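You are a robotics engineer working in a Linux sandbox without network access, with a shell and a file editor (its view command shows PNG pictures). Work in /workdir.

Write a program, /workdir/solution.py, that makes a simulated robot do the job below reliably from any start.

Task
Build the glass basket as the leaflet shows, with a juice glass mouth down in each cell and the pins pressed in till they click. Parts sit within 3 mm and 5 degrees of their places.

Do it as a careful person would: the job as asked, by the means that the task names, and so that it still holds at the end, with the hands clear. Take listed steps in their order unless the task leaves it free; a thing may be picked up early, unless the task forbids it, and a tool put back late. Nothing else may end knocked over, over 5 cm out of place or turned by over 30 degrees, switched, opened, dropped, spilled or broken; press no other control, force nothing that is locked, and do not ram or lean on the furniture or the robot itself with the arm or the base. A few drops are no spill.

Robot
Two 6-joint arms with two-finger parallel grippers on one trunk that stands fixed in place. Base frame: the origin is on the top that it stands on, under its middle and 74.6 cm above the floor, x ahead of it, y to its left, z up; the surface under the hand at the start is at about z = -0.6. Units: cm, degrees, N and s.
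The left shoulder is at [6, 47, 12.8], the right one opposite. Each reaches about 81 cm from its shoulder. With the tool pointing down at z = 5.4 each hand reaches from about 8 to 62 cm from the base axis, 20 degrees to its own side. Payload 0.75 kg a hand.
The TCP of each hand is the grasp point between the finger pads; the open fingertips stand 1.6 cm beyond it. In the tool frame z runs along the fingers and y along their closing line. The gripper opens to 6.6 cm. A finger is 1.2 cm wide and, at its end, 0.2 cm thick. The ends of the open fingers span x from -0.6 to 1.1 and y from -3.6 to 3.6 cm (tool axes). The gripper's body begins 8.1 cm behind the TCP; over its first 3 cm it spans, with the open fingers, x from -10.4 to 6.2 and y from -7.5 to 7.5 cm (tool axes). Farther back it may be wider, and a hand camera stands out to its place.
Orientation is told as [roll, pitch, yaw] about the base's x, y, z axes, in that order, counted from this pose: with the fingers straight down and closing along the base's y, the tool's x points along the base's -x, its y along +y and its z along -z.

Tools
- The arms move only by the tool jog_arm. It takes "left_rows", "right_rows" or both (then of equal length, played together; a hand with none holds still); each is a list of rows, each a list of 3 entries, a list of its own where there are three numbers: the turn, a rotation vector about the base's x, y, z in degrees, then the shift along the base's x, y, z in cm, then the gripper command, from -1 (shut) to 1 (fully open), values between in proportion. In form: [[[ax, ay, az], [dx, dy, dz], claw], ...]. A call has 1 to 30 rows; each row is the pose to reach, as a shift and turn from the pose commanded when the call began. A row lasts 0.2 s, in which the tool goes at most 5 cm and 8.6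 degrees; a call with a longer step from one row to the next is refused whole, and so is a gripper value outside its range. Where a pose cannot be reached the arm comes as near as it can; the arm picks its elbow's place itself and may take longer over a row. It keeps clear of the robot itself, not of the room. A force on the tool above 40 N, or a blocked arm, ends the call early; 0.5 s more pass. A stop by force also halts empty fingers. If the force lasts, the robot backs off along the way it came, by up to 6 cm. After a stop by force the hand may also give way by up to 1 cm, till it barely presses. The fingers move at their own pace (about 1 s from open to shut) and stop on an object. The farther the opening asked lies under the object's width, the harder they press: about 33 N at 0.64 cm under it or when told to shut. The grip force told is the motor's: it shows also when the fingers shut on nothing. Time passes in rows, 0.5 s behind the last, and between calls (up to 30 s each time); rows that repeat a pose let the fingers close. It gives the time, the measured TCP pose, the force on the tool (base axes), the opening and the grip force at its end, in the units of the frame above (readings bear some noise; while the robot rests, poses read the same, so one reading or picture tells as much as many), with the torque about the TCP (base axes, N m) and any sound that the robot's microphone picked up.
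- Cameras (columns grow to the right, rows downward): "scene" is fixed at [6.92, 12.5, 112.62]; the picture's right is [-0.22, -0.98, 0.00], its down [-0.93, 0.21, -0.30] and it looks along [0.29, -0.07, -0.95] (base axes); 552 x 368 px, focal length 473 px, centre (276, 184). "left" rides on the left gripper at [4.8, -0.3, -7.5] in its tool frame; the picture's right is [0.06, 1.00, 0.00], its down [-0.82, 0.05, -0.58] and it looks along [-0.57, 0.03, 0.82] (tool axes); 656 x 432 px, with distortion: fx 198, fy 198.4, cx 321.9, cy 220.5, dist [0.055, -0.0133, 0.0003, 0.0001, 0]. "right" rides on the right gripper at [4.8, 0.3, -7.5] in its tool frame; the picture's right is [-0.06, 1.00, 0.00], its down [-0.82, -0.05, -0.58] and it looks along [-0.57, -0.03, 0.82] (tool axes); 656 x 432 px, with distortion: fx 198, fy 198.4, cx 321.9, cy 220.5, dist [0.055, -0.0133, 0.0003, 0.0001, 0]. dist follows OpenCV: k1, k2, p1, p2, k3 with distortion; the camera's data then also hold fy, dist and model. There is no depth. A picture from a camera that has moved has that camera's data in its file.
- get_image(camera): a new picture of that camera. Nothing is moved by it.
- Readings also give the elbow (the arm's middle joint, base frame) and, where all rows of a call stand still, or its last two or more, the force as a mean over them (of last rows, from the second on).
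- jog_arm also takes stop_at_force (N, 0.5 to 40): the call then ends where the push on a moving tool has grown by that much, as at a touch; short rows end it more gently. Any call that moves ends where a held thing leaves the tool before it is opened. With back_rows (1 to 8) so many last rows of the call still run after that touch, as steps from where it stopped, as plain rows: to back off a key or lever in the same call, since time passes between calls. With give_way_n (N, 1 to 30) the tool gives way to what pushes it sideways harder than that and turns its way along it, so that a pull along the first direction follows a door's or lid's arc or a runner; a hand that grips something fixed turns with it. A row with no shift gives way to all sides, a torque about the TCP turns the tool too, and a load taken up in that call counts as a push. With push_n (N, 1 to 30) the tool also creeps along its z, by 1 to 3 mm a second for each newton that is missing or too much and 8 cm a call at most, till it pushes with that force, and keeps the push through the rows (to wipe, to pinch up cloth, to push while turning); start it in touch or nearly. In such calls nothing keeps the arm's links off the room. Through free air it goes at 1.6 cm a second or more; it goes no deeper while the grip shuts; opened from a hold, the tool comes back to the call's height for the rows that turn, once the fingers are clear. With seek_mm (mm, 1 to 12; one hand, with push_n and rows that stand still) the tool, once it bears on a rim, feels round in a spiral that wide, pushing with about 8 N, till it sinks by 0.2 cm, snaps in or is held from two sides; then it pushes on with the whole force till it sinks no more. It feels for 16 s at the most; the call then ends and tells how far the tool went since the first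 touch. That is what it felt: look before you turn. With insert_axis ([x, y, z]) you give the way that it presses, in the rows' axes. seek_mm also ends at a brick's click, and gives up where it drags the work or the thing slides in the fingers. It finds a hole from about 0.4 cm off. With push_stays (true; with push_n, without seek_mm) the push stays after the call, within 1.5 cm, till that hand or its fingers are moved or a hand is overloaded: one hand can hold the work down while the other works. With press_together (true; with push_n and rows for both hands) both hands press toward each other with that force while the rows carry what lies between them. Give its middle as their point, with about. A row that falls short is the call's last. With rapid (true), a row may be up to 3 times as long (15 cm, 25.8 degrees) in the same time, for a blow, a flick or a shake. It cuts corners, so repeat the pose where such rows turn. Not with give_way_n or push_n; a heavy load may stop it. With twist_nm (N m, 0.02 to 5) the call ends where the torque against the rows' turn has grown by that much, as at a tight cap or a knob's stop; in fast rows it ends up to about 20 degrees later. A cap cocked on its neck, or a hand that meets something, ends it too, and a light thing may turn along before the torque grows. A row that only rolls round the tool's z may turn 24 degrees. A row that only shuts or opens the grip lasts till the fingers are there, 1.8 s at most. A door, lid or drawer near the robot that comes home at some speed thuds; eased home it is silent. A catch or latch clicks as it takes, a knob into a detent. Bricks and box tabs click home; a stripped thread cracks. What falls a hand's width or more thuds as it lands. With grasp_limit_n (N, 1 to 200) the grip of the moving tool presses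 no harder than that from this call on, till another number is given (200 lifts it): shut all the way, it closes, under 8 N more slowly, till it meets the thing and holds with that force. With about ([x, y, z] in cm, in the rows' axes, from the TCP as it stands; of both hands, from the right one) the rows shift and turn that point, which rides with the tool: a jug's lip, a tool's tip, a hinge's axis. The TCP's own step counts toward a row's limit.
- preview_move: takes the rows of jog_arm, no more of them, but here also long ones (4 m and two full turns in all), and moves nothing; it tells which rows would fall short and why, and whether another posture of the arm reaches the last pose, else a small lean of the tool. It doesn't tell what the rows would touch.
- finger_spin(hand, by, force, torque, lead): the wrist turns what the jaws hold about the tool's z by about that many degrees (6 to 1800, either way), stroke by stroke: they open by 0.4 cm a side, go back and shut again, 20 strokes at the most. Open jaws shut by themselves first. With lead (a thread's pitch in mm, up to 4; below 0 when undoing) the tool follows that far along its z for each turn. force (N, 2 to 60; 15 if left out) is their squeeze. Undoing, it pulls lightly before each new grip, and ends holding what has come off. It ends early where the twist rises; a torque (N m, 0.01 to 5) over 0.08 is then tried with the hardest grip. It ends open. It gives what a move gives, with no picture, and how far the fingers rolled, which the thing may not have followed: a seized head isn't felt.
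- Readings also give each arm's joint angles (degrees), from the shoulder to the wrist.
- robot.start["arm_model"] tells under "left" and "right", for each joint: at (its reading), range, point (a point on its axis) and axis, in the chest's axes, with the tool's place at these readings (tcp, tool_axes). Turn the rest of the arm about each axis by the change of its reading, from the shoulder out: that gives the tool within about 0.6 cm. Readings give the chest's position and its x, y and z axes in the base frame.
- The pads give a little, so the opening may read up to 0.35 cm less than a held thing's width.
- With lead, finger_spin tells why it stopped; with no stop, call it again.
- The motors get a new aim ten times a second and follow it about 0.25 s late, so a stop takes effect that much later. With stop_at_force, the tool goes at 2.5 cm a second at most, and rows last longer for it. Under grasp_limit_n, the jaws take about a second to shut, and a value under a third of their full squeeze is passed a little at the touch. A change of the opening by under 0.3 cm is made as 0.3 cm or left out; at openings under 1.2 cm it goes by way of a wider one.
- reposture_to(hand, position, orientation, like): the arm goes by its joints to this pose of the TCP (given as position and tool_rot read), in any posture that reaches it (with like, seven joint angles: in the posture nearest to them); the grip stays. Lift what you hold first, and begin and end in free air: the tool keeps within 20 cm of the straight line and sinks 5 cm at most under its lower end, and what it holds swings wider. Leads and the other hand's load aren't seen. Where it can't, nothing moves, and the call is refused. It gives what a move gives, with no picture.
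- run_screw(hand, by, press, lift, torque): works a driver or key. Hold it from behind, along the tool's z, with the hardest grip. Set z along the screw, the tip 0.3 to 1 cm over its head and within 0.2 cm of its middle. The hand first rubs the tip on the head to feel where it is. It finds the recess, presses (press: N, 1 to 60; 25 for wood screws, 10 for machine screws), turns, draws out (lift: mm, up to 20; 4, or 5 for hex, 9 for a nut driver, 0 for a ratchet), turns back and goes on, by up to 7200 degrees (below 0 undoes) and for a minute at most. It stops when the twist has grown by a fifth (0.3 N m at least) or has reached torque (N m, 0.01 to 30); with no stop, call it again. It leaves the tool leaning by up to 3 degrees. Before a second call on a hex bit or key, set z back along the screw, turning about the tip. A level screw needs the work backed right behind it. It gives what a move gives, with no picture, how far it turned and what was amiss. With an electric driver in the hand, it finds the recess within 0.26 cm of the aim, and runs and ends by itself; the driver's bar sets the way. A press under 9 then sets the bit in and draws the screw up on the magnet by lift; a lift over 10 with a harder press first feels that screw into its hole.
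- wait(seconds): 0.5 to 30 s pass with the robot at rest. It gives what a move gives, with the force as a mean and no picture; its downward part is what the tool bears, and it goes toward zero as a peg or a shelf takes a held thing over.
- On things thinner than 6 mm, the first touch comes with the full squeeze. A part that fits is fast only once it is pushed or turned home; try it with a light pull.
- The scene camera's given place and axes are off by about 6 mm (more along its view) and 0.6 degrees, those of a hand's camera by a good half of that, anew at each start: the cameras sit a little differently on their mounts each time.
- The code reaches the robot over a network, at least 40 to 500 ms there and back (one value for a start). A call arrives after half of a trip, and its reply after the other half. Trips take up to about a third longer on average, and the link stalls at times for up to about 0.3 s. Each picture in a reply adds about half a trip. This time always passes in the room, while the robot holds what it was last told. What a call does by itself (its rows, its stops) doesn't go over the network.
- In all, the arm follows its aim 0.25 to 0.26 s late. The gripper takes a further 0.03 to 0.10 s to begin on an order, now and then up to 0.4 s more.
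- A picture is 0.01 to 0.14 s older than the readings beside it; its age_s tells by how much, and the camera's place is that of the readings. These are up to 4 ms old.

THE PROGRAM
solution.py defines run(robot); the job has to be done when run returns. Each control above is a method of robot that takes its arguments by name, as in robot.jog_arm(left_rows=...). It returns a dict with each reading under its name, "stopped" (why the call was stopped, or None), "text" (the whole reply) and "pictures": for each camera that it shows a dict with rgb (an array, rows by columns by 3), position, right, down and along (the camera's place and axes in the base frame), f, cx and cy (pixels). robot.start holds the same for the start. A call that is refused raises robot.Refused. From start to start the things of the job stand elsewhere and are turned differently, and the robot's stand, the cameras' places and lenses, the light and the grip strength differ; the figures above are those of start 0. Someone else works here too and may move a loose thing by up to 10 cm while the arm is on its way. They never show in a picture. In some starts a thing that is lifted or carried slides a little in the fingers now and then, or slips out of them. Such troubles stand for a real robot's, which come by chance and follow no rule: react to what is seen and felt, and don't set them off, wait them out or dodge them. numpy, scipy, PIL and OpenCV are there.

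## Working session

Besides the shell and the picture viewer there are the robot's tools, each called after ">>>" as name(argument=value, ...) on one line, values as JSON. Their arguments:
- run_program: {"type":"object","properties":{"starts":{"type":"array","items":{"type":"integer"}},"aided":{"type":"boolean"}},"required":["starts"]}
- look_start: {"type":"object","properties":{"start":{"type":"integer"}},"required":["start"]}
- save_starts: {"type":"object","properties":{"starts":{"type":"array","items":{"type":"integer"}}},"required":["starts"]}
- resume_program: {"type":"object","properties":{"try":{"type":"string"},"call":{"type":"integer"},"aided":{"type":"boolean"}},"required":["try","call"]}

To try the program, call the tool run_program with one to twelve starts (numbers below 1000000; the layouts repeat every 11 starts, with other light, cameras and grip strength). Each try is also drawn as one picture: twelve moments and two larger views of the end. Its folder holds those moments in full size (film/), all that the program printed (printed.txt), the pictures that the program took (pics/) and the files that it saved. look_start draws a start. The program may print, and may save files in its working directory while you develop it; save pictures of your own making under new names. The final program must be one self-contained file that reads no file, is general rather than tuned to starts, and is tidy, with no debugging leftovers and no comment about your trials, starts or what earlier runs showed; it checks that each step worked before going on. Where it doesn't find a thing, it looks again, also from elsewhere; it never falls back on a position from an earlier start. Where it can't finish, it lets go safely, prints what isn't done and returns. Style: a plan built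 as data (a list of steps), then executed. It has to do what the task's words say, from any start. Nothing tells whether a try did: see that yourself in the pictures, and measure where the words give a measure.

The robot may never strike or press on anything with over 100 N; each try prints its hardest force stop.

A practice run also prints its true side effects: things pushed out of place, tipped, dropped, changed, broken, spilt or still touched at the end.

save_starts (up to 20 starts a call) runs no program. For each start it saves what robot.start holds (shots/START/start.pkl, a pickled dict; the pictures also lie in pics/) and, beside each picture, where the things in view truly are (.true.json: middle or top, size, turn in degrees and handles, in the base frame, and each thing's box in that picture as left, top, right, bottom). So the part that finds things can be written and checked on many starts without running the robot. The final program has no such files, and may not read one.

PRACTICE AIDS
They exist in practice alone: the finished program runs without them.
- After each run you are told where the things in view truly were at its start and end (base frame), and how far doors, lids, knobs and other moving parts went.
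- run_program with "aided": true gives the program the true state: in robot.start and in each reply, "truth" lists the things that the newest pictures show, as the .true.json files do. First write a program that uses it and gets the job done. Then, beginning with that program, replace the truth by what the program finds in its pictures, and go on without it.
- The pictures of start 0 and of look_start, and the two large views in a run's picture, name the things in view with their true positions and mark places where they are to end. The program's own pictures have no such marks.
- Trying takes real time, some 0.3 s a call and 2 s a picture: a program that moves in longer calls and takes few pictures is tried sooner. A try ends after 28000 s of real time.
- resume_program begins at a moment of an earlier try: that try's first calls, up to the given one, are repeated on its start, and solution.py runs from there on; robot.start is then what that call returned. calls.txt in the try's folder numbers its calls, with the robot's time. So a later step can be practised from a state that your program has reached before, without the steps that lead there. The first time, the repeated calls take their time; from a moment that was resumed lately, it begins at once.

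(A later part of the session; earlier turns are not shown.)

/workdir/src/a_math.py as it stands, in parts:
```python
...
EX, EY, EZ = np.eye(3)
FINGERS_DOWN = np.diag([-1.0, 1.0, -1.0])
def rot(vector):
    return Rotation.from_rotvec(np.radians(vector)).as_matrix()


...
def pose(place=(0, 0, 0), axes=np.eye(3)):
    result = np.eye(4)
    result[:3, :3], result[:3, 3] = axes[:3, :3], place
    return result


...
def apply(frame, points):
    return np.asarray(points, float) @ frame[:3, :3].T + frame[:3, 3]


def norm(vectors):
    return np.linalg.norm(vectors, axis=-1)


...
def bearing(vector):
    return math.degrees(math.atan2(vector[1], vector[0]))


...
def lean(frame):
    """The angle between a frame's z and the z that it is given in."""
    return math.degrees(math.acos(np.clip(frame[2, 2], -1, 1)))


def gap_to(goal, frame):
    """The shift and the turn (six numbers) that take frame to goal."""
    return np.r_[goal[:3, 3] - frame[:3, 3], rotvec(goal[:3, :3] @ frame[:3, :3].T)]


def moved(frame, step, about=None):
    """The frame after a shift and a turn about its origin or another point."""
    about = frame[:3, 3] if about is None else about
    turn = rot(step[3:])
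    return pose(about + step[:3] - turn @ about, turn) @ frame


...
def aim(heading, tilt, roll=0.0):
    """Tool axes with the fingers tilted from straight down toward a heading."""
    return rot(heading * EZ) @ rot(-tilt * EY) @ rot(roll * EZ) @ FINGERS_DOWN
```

View /workdir/v/a.png

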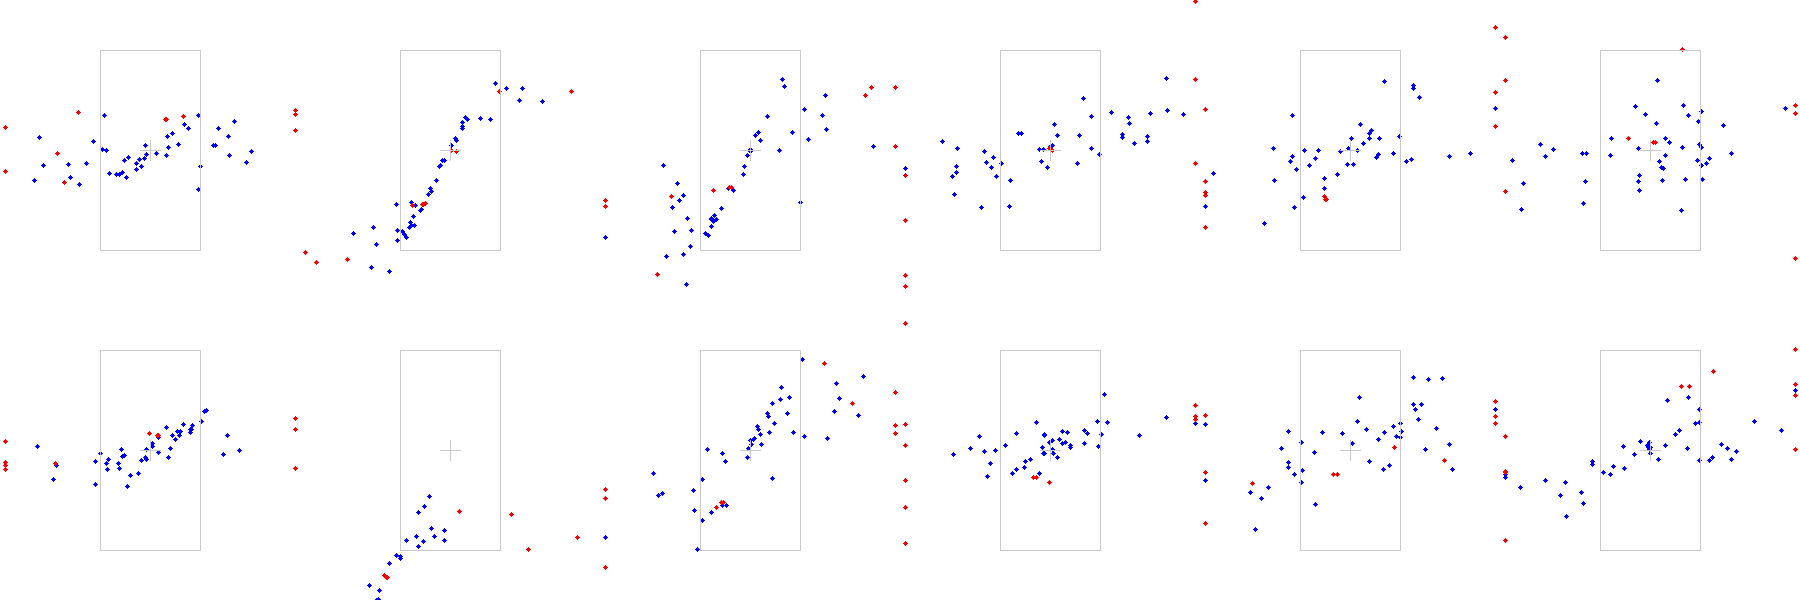

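```bash
cd /workdir
cat > src/d_arm.py <<'E'
# ---------------------------------------------------------------- arms

UPPER_ARM, FOREARM, HAND, ELBOW_BEND = 30.59, 30.0, 20.0, 11.3
JOINT_PLAY = np.array([0.2, 0.65, 0.55, 0.2, 0.25, 0.15])
FULL_GAP = 6.6
PAD_MIDDLE = pose(0.35 * EX)


def forward(shoulder, joints):
    waist = rot(joints[0] * EZ)
    upper = waist @ rot((joints[1] + ELBOW_BEND) * EY)
    fore = waist @ rot((joints[1] + joints[2]) * EY)
    tool = fore @ rot(joints[3] * EZ) @ rot(joints[4] * EY) @ rot(joints[5] * EZ)
    return pose(shoulder + UPPER_ARM * upper[:, 2] + FOREARM * fore[:, 2] + HAND * tool[:, 2], tool)


def inverse(shoulder, tool):
    wrist = apply(tool, -HAND * EZ) - shoulder
    span = np.clip(norm(wrist), 5, UPPER_ARM + FOREARM - 0.005)
    rise = math.degrees(math.atan2(norm(wrist[:2]), wrist[2]))
    upper, fore = (rise + sign * math.degrees(math.acos((a * a + span * span - b * b) / (2 * a * span)))
                   for sign, a, b in ((-1, UPPER_ARM, FOREARM), (1, FOREARM, UPPER_ARM)))
    rest = (rot(bearing(wrist) * EZ) @ rot(fore * EY)).T @ tool[:3, :3]
    return np.array([bearing(wrist), upper - ELBOW_BEND, fore - upper + ELBOW_BEND,
                     bearing(rest[:, 2]), lean(rest), bearing(rest[2] * (-1, 1, 0))])
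E
python3 - <<'E'
s=open('/workdir/src/a_math.py').read()
s=s.replace('''    return Rotation.from_rotvec(np.radians(vector)).as_matrix()
''','''    return cv2.Rodrigues(np.radians(vector))[0]
''')
open('/workdir/src/a_math.py','w').write(s)
E
cat > dev/e4.py <<'E'
import pickle
np.set_printoptions(suppress=True, linewidth=200, precision=2)
SHOTS=[]
class Arm:
    def __init__(s, robot, side):
        s.robot, s.side = robot, side; s.sh = np.array([6, 47 if side == 'left' else -47, 12.8]); s.slack = np.zeros(6); s.take(robot.start)
    def take(s, r):
        s.r = r; s.read = pose(r[s.side + '_position'], Rotation.from_euler('xyz', r[s.side + '_tool_rot'], degrees=True).as_matrix() @ FINGERS_DOWN); s.q = inverse(s.sh, s.read)
    def go(s, goal, n=1, hold=1, gain=1.0):
        q1 = inverse(s.sh, goal); d = q1 - s.q
        share = np.clip(np.abs(d) / 0.12, 0, 1) ** 2
        slack = s.slack + share * (gain * JOINT_PLAY * np.sign(d) - s.slack)
        C = forward(s.sh, s.q + s.slack)
        while True:
            P = [C] + [forward(s.sh, s.q + slack + d * math.sin(math.pi / 2 * i / n)) for i in range(1, n + 1)]
            if all(norm(g[:3]) < 4.6 and norm(g[3:]) < 8.2 for g in map(gap_to, P, P[1:])): break
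            n += 1
        P = P[1:] + P[-1:] * hold; q0 = s.q
        while P:
            part, P = P[:30], P[30:]
            s.take(s.robot.jog_arm(**{s.side + '_rows': [[g[3:].tolist(), g[:3].tolist(), 1] for g in (gap_to(A, C) for A in part)]})); C = part[-1]
        s.slack = np.clip(q1 + slack - s.q, -JOINT_PLAY, JOINT_PLAY)
        s.slack = np.where(np.abs(s.q - q0) > 0.2, JOINT_PLAY * np.sign(s.q - q0), s.slack)
        return gap_to(goal, s.read), q1 - s.q
    def shot(s):
        p = s.robot.get_image(camera=s.side)['pictures'][s.side]
        SHOTS.append(dict(hand=s.side, pic=p, read={k: v for k, v in s.r.items() if k != 'pictures'}))
def run(robot):
    L, R = Arm(robot, 'left'), Arm(robot, 'right'); rng = np.random.default_rng(0)
    for a, p, A in ((R, (36, -30, 28), aim(30, -10, 0)), (L, (33, 5, 21), aim(-58, 10, 58)), (L, (50, 6, 18), aim(-45, 20, 45)), (L, (33, 4, 20), aim(-58, 8, -30)), (L, (36, 30, 28), aim(-30, -10, 0)), (L, (32, 32, 24), aim(-30, -5, -60)),
                    (R, (52, -18, 18), aim(33, 15, -20)), (R, (31, -4, 20), aim(60, 12, 0)), (R, (34, -24, 26), aim(40, 0, 70))):
        a.go(pose(p, A), hold=2); a.shot()
    pickle.dump(SHOTS, open('shots.pkl', 'wb'))
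    for a, A in ((L, pose([34, 12, 18], aim(-60, 30))), (R, pose([40, -22, 18], aim(40, 25)))):
        a.go(A)
        for n, hold in ((1, 0), (4, 2)):
            E = []
            for i in range(5):
                G = moved(A, rng.normal(size=6) * [1, 1, 1, 2, 2, 2])
                E.append([np.r_[a.go(G, n, hold)] for k in range(3)])
            E = np.sqrt((np.array(E) ** 2).mean(0)); print(a.side, n, *[(e[:3]) for e in E], E[0, 6:], E[2, 6:])
E
cat src/a_math.py src/d_arm.py dev/e4.py > solution.py
```

```text
(no output)
```

>>> run_program(starts=[0,1,2,3,4,5,6,7,8,9,10])

```text
start 0: the program ran to its end; ended at 121 s after 80 calls; force stops 0; side effects: none; picture: runs/007_start0/film.png
truly, at the start (base frame, cm): 
truly, at the end (base frame, cm): 
left 1 [0.19 0.18 0.15] [0.14 0.17 0.13] [0.12 0.13 0.27] [0.34 0.17 0.17 0.53 0.25 0.67] [0.21 0.11 0.39 0.28 0.27 0.41]
left 4 [0.1  0.1  0.14] [0.12 0.09 0.17] [0.14 0.07 0.23] [0.18 0.08 0.26 0.27 0.21 0.3 ] [0.16 0.11 0.5  0.27 0.43 0.23]
right 1 [0.21 0.14 0.16] [0.12 0.15 0.06] [0.08 0.12 0.07] [0.31 0.18 0.5  0.19 0.46 0.19] [0.22 0.07 0.15 0.38 0.23 0.24]
right 4 [0.08 0.04 0.12] [0.05 0.07 0.16] [0.06 0.07 0.2 ] [0.16 0.15 0.28 0.31 0.39 0.28] [0.13 0.11 0.26 0.17 0.3  0.11]

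start 1: the program ran to its end; ended at 112 s after 80 calls; force stops 0; side effects: none; picture: runs/007_start1/film.png
truly, at the start (base frame, cm): 
truly, at the end (base frame, cm): 
left 1 [0.2  0.15 0.15] [0.14 0.11 0.14] [0.08 0.05 0.04] [0.37 0.12 0.28 0.68 0.2  0.73] [0.1  0.11 0.2  0.39 0.19 0.48]
left 4 [0.09 0.06 0.11] [0.1 0.1 0.1] [0.1  0.09 0.13] [0.16 0.2  0.19 0.38 0.23 0.68] [0.17 0.15 0.37 0.18 0.39 0.35]
right 1 [0.15 0.15 0.08] [0.16 0.11 0.08] [0.08 0.14 0.07] [0.39 0.09 0.16 0.55 0.21 0.57] [0.24 0.17 0.24 0.17 0.27 0.4 ]
right 4 [0.11 0.13 0.19] [0.13 0.08 0.17] [0.04 0.05 0.14] [0.3  0.19 0.26 0.33 0.24 0.4 ] [0.14 0.13 0.27 0.22 0.37 0.45]

start 2: the program ran to its end; ended at 122 s after 80 calls; force stops 0; side effects: none; picture: runs/007_start2/film.png
truly, at the start (base frame, cm): 
truly, at the end (base frame, cm): 
left 1 [0.24 0.19 0.09] [0.15 0.21 0.14] [0.12 0.08 0.17] [0.38 0.17 0.29 0.3  0.25 0.42] [0.16 0.1  0.25 0.4  0.31 0.45]
left 4 [0.06 0.11 0.18] [0.16 0.12 0.26] [0.14 0.19 0.36] [0.18 0.14 0.24 0.5  0.17 0.63] [0.14 0.1  0.56 0.34 0.27 0.37]
right 1 [0.15 0.16 0.14] [0.15 0.14 0.08] [0.07 0.13 0.13] [0.28 0.17 0.38 0.24 0.37 0.4 ] [0.23 0.25 0.43 0.26 0.49 0.35]
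right 4 [0.1  0.09 0.12] [0.05 0.08 0.1 ] [0.08 0.08 0.12] [0.23 0.19 0.25 0.24 0.31 0.21] [0.14 0.16 0.22 0.22 0.29 0.33]

start 3: the program ran to its end; ended at 114 s after 80 calls; force stops 0; side effects: none; picture: runs/007_start3/film.png
truly, at the start (base frame, cm): 
truly, at the end (base frame, cm): 
left 1 [0.12 0.2  0.16] [0.13 0.15 0.08] [0.09 0.06 0.09] [0.35 0.11 0.26 0.29 0.41 0.48] [0.09 0.07 0.11 0.33 0.27 0.19]
left 4 [0.08 0.15 0.17] [0.11 0.16 0.24] [0.09 0.1  0.09] [0.12 0.12 0.32 0.4  0.23 0.46] [0.2  0.09 0.23 0.44 0.24 0.49]
right 1 [0.18 0.14 0.2 ] [0.13 0.18 0.18] [0.06 0.13 0.23] [0.35 0.05 0.32 0.3  0.35 0.6 ] [0.16 0.12 0.3  0.18 0.19 0.27]
right 4 [0.17 0.06 0.23] [0.15 0.12 0.28] [0.17 0.07 0.35] [0.19 0.18 0.31 0.33 0.26 0.38] [0.09 0.16 0.47 0.25 0.21 0.25]

start 4: the program ran to its end; ended at 129 s after 80 calls; force stops 0; side effects: none; picture: runs/007_start4/film.png
truly, at the start (base frame, cm): 
truly, at the end (base frame, cm): 
left 1 [0.14 0.24 0.07] [0.06 0.08 0.07] [0.02 0.07 0.08] [0.13 0.4  0.56 0.26 0.28 0.46] [0.16 0.1  0.21 0.33 0.28 0.41]
left 4 [0.16 0.07 0.11] [0.1  0.07 0.16] [0.09 0.08 0.23] [0.23 0.12 0.25 0.25 0.27 0.28] [0.12 0.1  0.32 0.34 0.27 0.29]
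right 1 [0.22 0.09 0.21] [0.13 0.08 0.04] [0.06 0.06 0.08] [0.23 0.16 0.39 0.23 0.23 0.22] [0.12 0.12 0.21 0.2  0.34 0.24]
right 4 [0.14 0.12 0.08] [0.15 0.08 0.05] [0.14 0.1  0.11] [0.17 0.28 0.3  0.33 0.16 0.53] [0.26 0.17 0.33 0.28 0.2  0.35]

start 5: the program ran to its end; ended at 121 s after 80 calls; force stops 0; side effects: none; picture: runs/007_start5/film.png
truly, at the start (base frame, cm): 
truly, at the end (base frame, cm): 
left 1 [0.11 0.1  0.24] [0.13 0.13 0.08] [0.07 0.09 0.11] [0.28 0.16 0.3  0.56 0.33 0.49] [0.16 0.14 0.19 0.25 0.14 0.39]
left 4 [0.1  0.08 0.17] [0.11 0.08 0.1 ] [0.12 0.09 0.19] [0.24 0.16 0.39 0.42 0.42 0.36] [0.3  0.09 0.36 0.55 0.31 0.56]
right 1 [0.16 0.11 0.15] [0.15 0.08 0.12] [0.04 0.05 0.05] [0.2  0.28 0.32 0.21 0.35 0.21] [0.08 0.12 0.12 0.23 0.21 0.34]
right 4 [0.13 0.17 0.12] [0.07 0.11 0.08] [0.08 0.14 0.12] [0.17 0.2  0.31 0.29 0.38 0.35] [0.18 0.27 0.37 0.27 0.46 0.3 ]

start 6: the program ran to its end; ended at 142 s after 80 calls; force stops 0; side effects: none; picture: runs/007_start6/film.png
truly, at the start (base frame, cm): 
truly, at the end (base frame, cm): 
left 1 [0.24 0.14 0.21] [0.18 0.19 0.15] [0.06 0.1  0.14] [0.47 0.14 0.29 0.6  0.33 0.68] [0.27 0.13 0.44 0.61 0.5  0.65]
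left 4 [0.09 0.11 0.07] [0.08 0.08 0.08] [0.07 0.09 0.11] [0.18 0.11 0.07 0.36 0.32 0.4 ] [0.16 0.11 0.14 0.21 0.17 0.49]
right 1 [0.18 0.13 0.12] [0.21 0.06 0.11] [0.14 0.08 0.16] [0.15 0.26 0.35 0.28 0.12 0.35] [0.13 0.12 0.34 0.17 0.18 0.24]
right 4 [0.16 0.08 0.13] [0.11 0.09 0.14] [0.11 0.08 0.16] [0.17 0.31 0.52 0.34 0.3  0.38] [0.11 0.15 0.34 0.18 0.22 0.2 ]

start 7: the program ran to its end; ended at 112 s after 80 calls; force stops 0; side effects: none; picture: runs/007_start7/film.png
truly, at the start (base frame, cm): 
truly, at the end (base frame, cm): 
left 1 [0.16 0.17 0.09] [0.09 0.07 0.03] [0.09 0.06 0.05] [0.26 0.38 0.39 0.27 0.23 0.43] [0.2  0.07 0.15 0.32 0.23 0.45]
left 4 [0.15 0.06 0.08] [0.09 0.09 0.16] [0.08 0.07 0.12] [0.19 0.16 0.32 0.38 0.4  0.35] [0.09 0.08 0.29 0.33 0.31 0.21]
right 1 [0.13 0.11 0.17] [0.12 0.08 0.13] [0.08 0.08 0.14] [0.27 0.2  0.25 0.34 0.17 0.41] [0.12 0.2  0.34 0.17 0.35 0.17]
right 4 [0.12 0.12 0.08] [0.1  0.15 0.11] [0.1  0.09 0.1 ] [0.15 0.2  0.33 0.18 0.24 0.16] [0.11 0.2  0.26 0.15 0.26 0.25]

start 8: the program ran to its end; ended at 115 s after 80 calls; force stops 0; side effects: none; picture: runs/007_start8/film.png
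truly, at the start (base frame, cm): 
truly, at the end (base frame, cm): 
left 1 [0.26 0.15 0.17] [0.14 0.1  0.1 ] [0.16 0.04 0.17] [0.22 0.25 0.5  0.2  0.38 0.13] [0.23 0.15 0.25 0.22 0.26 0.5 ]
left 4 [0.13 0.14 0.12] [0.15 0.12 0.21] [0.15 0.08 0.15] [0.22 0.28 0.46 0.44 0.3  0.37] [0.13 0.15 0.31 0.21 0.17 0.29]
right 1 [0.17 0.15 0.18] [0.15 0.08 0.08] [0.08 0.09 0.13] [0.16 0.31 0.6  0.14 0.44 0.08] [0.17 0.21 0.17 0.41 0.41 0.3 ]
right 4 [0.14 0.16 0.34] [0.09 0.06 0.2 ] [0.19 0.04 0.26] [0.17 0.09 0.56 0.24 0.26 0.55] [0.23 0.18 0.38 0.3  0.21 0.51]

start 9: the program ran to its end; ended at 110 s after 80 calls; force stops 0; side effects: none; picture: runs/007_start9/film.png
truly, at the start (base frame, cm): 
truly, at the end (base frame, cm): 
left 1 [0.11 0.1  0.13] [0.07 0.1  0.13] [0.07 0.1  0.17] [0.18 0.14 0.25 0.19 0.29 0.39] [0.15 0.13 0.34 0.29 0.32 0.41]
left 4 [0.12 0.09 0.19] [0.11 0.12 0.22] [0.06 0.12 0.17] [0.12 0.09 0.24 0.32 0.25 0.25] [0.13 0.05 0.27 0.22 0.42 0.22]
right 1 [0.2  0.17 0.15] [0.19 0.07 0.06] [0.06 0.07 0.05] [0.29 0.11 0.29 0.22 0.25 0.27] [0.07 0.13 0.2  0.28 0.18 0.31]
right 4 [0.13 0.08 0.09] [0.13 0.11 0.1 ] [0.1  0.06 0.07] [0.16 0.18 0.34 0.27 0.35 0.2 ] [0.15 0.12 0.14 0.16 0.14 0.37]

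start 10: the program ran to its end; ended at 128 s after 80 calls; force stops 0; side effects: none; picture: runs/007_start10/film.png
truly, at the start (base frame, cm): 
truly, at the end (base frame, cm): 
left 1 [0.1  0.14 0.19] [0.1  0.18 0.12] [0.09 0.06 0.25] [0.22 0.29 0.28 0.32 0.37 0.23] [0.11 0.12 0.3  0.22 0.2  0.34]
left 4 [0.08 0.06 0.16] [0.15 0.08 0.13] [0.1  0.09 0.2 ] [0.1  0.2  0.34 0.39 0.36 0.36] [0.13 0.11 0.21 0.17 0.29 0.44]
right 1 [0.09 0.23 0.16] [0.18 0.09 0.14] [0.11 0.08 0.1 ] [0.32 0.16 0.4  0.18 0.27 0.39] [0.17 0.15 0.23 0.29 0.28 0.5 ]
right 4 [0.11 0.12 0.13] [0.17 0.12 0.18] [0.2  0.09 0.25] [0.23 0.24 0.25 0.37 0.18 0.43] [0.21 0.14 0.52 0.16 0.47 0.31]
```

```bash
cd /workdir; cat runs/00[789]*/printed.txt runs/01[01]*/printed.txt
```

```text
left 1 [0.19 0.18 0.15] [0.14 0.17 0.13] [0.12 0.13 0.27] [0.34 0.17 0.17 0.53 0.25 0.67] [0.21 0.11 0.39 0.28 0.27 0.41]
left 4 [0.1  0.1  0.14] [0.12 0.09 0.17] [0.14 0.07 0.23] [0.18 0.08 0.26 0.27 0.21 0.3 ] [0.16 0.11 0.5  0.27 0.43 0.23]
right 1 [0.21 0.14 0.16] [0.12 0.15 0.06] [0.08 0.12 0.07] [0.31 0.18 0.5  0.19 0.46 0.19] [0.22 0.07 0.15 0.38 0.23 0.24]
right 4 [0.08 0.04 0.12] [0.05 0.07 0.16] [0.06 0.07 0.2 ] [0.16 0.15 0.28 0.31 0.39 0.28] [0.13 0.11 0.26 0.17 0.3  0.11]
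left 1 [0.2  0.15 0.15] [0.14 0.11 0.14] [0.08 0.05 0.04] [0.37 0.12 0.28 0.68 0.2  0.73] [0.1  0.11 0.2  0.39 0.19 0.48]
left 4 [0.09 0.06 0.11] [0.1 0.1 0.1] [0.1  0.09 0.13] [0.16 0.2  0.19 0.38 0.23 0.68] [0.17 0.15 0.37 0.18 0.39 0.35]
right 1 [0.15 0.15 0.08] [0.16 0.11 0.08] [0.08 0.14 0.07] [0.39 0.09 0.16 0.55 0.21 0.57] [0.24 0.17 0.24 0.17 0.27 0.4 ]
right 4 [0.11 0.13 0.19] [0.13 0.08 0.17] [0.04 0.05 0.14] [0.3  0.19 0.26 0.33 0.24 0.4 ] [0.14 0.13 0.27 0.22 0.37 0.45]
left 1 [0.1  0.14 0.19] [0.1  0.18 0.12] [0.09 0.06 0.25] [0.22 0.29 0.28 0.32 0.37 0.23] [0.11 0.12 0.3  0.22 0.2  0.34]
left 4 [0.08 0.06 0.16] [0.15 0.08 0.13] [0.1  0.09 0.2 ] [0.1  0.2  0.34 0.39 0.36 0.36] [0.13 0.11 0.21 0.17 0.29 0.44]
right 1 [0.09 0.23 0.16] [0.18 0.09 0.14] [0.11 0.08 0.1 ] [0.32 0.16 0.4  0.18 0.27 0.39] [0.17 0.15 0.23 0.29 0.28 0.5 ]
right 4 [0.11 0.12 0.13] [0.17 0.12 0.18] [0.2  0.09 0.25] [0.23 0.24 0.25 0.37 0.18 0.43] [0.21 0.14 0.52 0.16 0.47 0.31]
left 1 [0.24 0.19 0.09] [0.15 0.21 0.14] [0.12 0.08 0.17] [0.38 0.17 0.29 0.3  0.25 0.42] [0.16 0.1  0.25 0.4  0.31 0.45]
left 4 [0.06 0.11 0.18] [0.16 0.12 0.26] [0.14 0.19 0.36] [0.18 0.14 0.24 0.5  0.17 0.63] [0.14 0.1  0.56 0.34 0.27 0.37]
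right 1 [0.15 0.16 0.14] [0.15 0.14 0.08] [0.07 0.13 0.13] [0.28 0.17 0.38 0.24 0.37 0.4 ] [0.23 0.25 0.43 0.26 0.49 0.35]
right 4 [0.1  0.09 0.12] [0.05 0.08 0.1 ] [0.08 0.08 0.12] [0.23 0.19 0.25 0.24 0.31 0.21] [0.14 0.16 0.22 0.22 0.29 0.33]
left 1 [0.12 0.2  0.16] [0.13 0.15 0.08] [0.09 0.06 0.09] [0.35 0.11 0.26 0.29 0.41 0.48] [0.09 0.07 0.11 0.33 0.27 0.19]
left 4 [0.08 0.15 0.17] [0.11 0.16 0.24] [0.09 0.1  0.09] [0.12 0.12 0.32 0.4  0.23 0.46] [0.2  0.09 0.23 0.44 0.24 0.49]
right 1 [0.18 0.14 0.2 ] [0.13 0.18 0.18] [0.06 0.13 0.23] [0.35 0.05 0.32 0.3  0.35 0.6 ] [0.16 0.12 0.3  0.18 0.19 0.27]
right 4 [0.17 0.06 0.23] [0.15 0.12 0.28] [0.17 0.07 0.35] [0.19 0.18 0.31 0.33 0.26 0.38] [0.09 0.16 0.47 0.25 0.21 0.25]
left 1 [0.14 0.24 0.07] [0.06 0.08 0.07] [0.02 0.07 0.08] [0.13 0.4  0.56 0.26 0.28 0.46] [0.16 0.1  0.21 0.33 0.28 0.41]
left 4 [0.16 0.07 0.11] [0.1  0.07 0.16] [0.09 0.08 0.23] [0.23 0.12 0.25 0.25 0.27 0.28] [0.12 0.1  0.32 0.34 0.27 0.29]
right 1 [0.22 0.09 0.21] [0.13 0.08 0.04] [0.06 0.06 0.08] [0.23 0.16 0.39 0.23 0.23 0.22] [0.12 0.12 0.21 0.2  0.34 0.24]
right 4 [0.14 0.12 0.08] [0.15 0.08 0.05] [0.14 0.1  0.11] [0.17 0.28 0.3  0.33 0.16 0.53] [0.26 0.17 0.33 0.28 0.2  0.35]
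left 1 [0.11 0.1  0.24] [0.13 0.13 0.08] [0.07 0.09 0.11] [0.28 0.16 0.3  0.56 0.33 0.49] [0.16 0.14 0.19 0.25 0.14 0.39]
left 4 [0.1  0.08 0.17] [0.11 0.08 0.1 ] [0.12 0.09 0.19] [0.24 0.16 0.39 0.42 0.42 0.36] [0.3  0.09 0.36 0.55 0.31 0.56]
right 1 [0.16 0.11 0.15] [0.15 0.08 0.12] [0.04 0.05 0.05] [0.2  0.28 0.32 0.21 0.35 0.21] [0.08 0.12 0.12 0.23 0.21 0.34]
right 4 [0.13 0.17 0.12] [0.07 0.11 0.08] [0.08 0.14 0.12] [0.17 0.2  0.31 0.29 0.38 0.35] [0.18 0.27 0.37 0.27 0.46 0.3 ]
left 1 [0.24 0.14 0.21] [0.18 0.19 0.15] [0.06 0.1  0.14] [0.47 0.14 0.29 0.6  0.33 0.68] [0.27 0.13 0.44 0.61 0.5  0.65]
left 4 [0.09 0.11 0.07] [0.08 0.08 0.08] [0.07 0.09 0.11] [0.18 0.11 0.07 0.36 0.32 0.4 ] [0.16 0.11 0.14 0.21 0.17 0.49]
right 1 [0.18 0.13 0.12] [0.21 0.06 0.11] [0.14 0.08 0.16] [0.15 0.26 0.35 0.28 0.12 0.35] [0.13 0.12 0.34 0.17 0.18 0.24]
right 4 [0.16 0.08 0.13] [0.11 0.09 0.14] [0.11 0.08 0.16] [0.17 0.31 0.52 0.34 0.3  0.38] [0.11 0.15 0.34 0.18 0.22 0.2 ]
left 1 [0.16 0.17 0.09] [0.09 0.07 0.03] [0.09 0.06 0.05] [0.26 0.38 0.39 0.27 0.23 0.43] [0.2  0.07 0.15 0.32 0.23 0.45]
left 4 [0.15 0.06 0.08] [0.09 0.09 0.16] [0.08 0.07 0.12] [0.19 0.16 0.32 0.38 0.4  0.35] [0.09 0.08 0.29 0.33 0.31 0.21]
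right 1 [0.13 0.11 0.17] [0.12 0.08 0.13] [0.08 0.08 0.14] [0.27 0.2  0.25 0.34 0.17 0.41] [0.12 0.2  0.34 0.17 0.35 0.17]
right 4 [0.12 0.12 0.08] [0.1  0.15 0.11] [0.1  0.09 0.1 ] [0.15 0.2  0.33 0.18 0.24 0.16] [0.11 0.2  0.26 0.15 0.26 0.25]
left 1 [0.26 0.15 0.17] [0.14 0.1  0.1 ] [0.16 0.04 0.17] [0.22 0.25 0.5  0.2  0.38 0.13] [0.23 0.15 0.25 0.22 0.26 0.5 ]
left 4 [0.13 0.14 0.12] [0.15 0.12 0.21] [0.15 0.08 0.15] [0.22 0.28 0.46 0.44 0.3  0.37] [0.13 0.15 0.31 0.21 0.17 0.29]
right 1 [0.17 0.15 0.18] [0.15 0.08 0.08] [0.08 0.09 0.13] [0.16 0.31 0.6  0.14 0.44 0.08] [0.17 0.21 0.17 0.41 0.41 0.3 ]
right 4 [0.14 0.16 0.34] [0.09 0.06 0.2 ] [0.19 0.04 0.26] [0.17 0.09 0.56 0.24 0.26 0.55] [0.23 0.18 0.38 0.3  0.21 0.51]
left 1 [0.11 0.1  0.13] [0.07 0.1  0.13] [0.07 0.1  0.17] [0.18 0.14 0.25 0.19 0.29 0.39] [0.15 0.13 0.34 0.29 0.32 0.41]
left 4 [0.12 0.09 0.19] [0.11 0.12 0.22] [0.06 0.12 0.17] [0.12 0.09 0.24 0.32 0.25 0.25] [0.13 0.05 0.27 0.22 0.42 0.22]
right 1 [0.2  0.17 0.15] [0.19 0.07 0.06] [0.06 0.07 0.05] [0.29 0.11 0.29 0.22 0.25 0.27] [0.07 0.13 0.2  0.28 0.18 0.31]
right 4 [0.13 0.08 0.09] [0.13 0.11 0.1 ] [0.1  0.06 0.07] [0.16 0.18 0.34 0.27 0.35 0.2 ] [0.15 0.12 0.14 0.16 0.14 0.37]cat: 'runs/01[01]*/printed.txt': No such file or directory
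```

```bash
cd /workdir && ls -la . src dev runs | head -120
```

```text
.:
total 48
drwxr-xr-x  9 agent agent 4096 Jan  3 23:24 .
drwxr-xr-x 22 root  root  4096 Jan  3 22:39 ..
drwxr-xr-x  2 agent agent 4096 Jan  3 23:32 dev
drwxr-xr-x  2 agent agent 4096 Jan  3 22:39 pics
drwxr-xr-x 18 agent agent 4096 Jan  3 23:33 runs
drwxr-xr-x 13 agent agent 4096 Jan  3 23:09 shots
-rw-r--r--  1 agent agent 5921 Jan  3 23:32 solution.py
drwxr-xr-x  2 agent agent 4096 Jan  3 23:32 src
drwxr-xr-x  3 agent agent 4096 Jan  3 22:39 start0
drwxr-xr-x  2 agent agent 4096 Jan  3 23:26 v

dev:
total 120
drwxr-xr-x 2 agent agent 4096 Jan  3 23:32 .
drwxr-xr-x 9 agent agent 4096 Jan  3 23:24 ..
-rw-r--r-- 1 agent agent 3282 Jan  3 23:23 ba0.pkl
-rw-r--r-- 1 agent agent 4288 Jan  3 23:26 ba1.pkl
-rw-r--r-- 1 agent agent 3939 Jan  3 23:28 ba2.pkl
-rw-r--r-- 1 agent agent 2179 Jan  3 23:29 ba3.pkl
-rw-r--r-- 1 agent agent 3385 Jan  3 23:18 base0.py
-rw-r--r-- 1 agent agent  670 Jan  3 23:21 crop.py
-rw-r--r-- 1 agent agent 1380 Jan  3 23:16 e1.py
-rw-r--r-- 1 agent agent 2077 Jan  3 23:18 e2.py
-rw-r--r-- 1 agent agent  480 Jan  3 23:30 e3.py
-rw-r--r-- 1 agent agent 2637 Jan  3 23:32 e4.py
-rw-r--r-- 1 agent agent  465 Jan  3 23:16 geo.py
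-rw-r--r-- 1 agent agent 3475 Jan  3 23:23 m1.py
-rw-r--r-- 1 agent agent  739 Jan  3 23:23 m2.py
-rw-r--r-- 1 agent agent 2139 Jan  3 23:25 m3.py
-rw-r--r-- 1 agent agent  721 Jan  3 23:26 m4.py
-rw-r--r-- 1 agent agent 4892 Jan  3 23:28 m5.py
-rw-r--r-- 1 agent agent 2383 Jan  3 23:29 m6.py
-rw-r--r-- 1 agent agent 1557 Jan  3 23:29 m7.py
-rw-r--r-- 1 agent agent  899 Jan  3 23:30 m8.py
-rw-r--r-- 1 agent agent 1269 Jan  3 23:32 m9.py
-rw-r--r-- 1 agent agent  457 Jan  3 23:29 mount0.pkl
-rw-r--r-- 1 agent agent 3257 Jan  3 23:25 off.py
-rw-r--r-- 1 agent agent  872 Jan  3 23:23 rect.py
-rw-r--r-- 1 agent agent  833 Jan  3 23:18 tile.py
-rw-r--r-- 1 agent agent 5837 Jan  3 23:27 vis0.py

runs:
total 72
drwxr-xr-x 18 agent agent 4096 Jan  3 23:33 .
drwxr-xr-x  9 agent agent 4096 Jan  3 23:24 ..
drwxr-xr-x  3 agent agent 4096 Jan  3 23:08 001_start0
drwxr-xr-x  4 agent agent 4096 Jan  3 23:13 003_start0
drwxr-xr-x  4 agent agent 4096 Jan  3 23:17 004_start0
drwxr-xr-x  4 agent agent 4096 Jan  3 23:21 005_start0
drwxr-xr-x  4 agent agent 4096 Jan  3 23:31 006_start1
drwxr-xr-x  4 agent agent 4096 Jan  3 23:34 007_start0
drwxr-xr-x  4 agent agent 4096 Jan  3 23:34 007_start1
drwxr-xr-x  4 agent agent 4096 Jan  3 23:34 007_start10
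drwxr-xr-x  4 agent agent 4096 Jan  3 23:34 007_start2
drwxr-xr-x  4 agent agent 4096 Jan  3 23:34 007_start3
drwxr-xr-x  4 agent agent 4096 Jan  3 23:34 007_start4
drwxr-xr-x  4 agent agent 4096 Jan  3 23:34 007_start5
drwxr-xr-x  4 agent agent 4096 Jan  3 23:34 007_start6
drwxr-xr-x  4 agent agent 4096 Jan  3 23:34 007_start7
drwxr-xr-x  4 agent agent 4096 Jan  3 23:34 007_start8
drwxr-xr-x  4 agent agent 4096 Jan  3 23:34 007_start9

src:
total 24
drwxr-xr-x 2 agent agent 4096 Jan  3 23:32 .
drwxr-xr-x 9 agent agent 4096 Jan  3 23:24 ..
-rw-r--r-- 1 agent agent 2048 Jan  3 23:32 a_math.py
-rw-r--r-- 1 agent agent 4386 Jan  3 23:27 b_shape.py
-rw-r--r-- 1 agent agent 1236 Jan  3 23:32 d_arm.py
```

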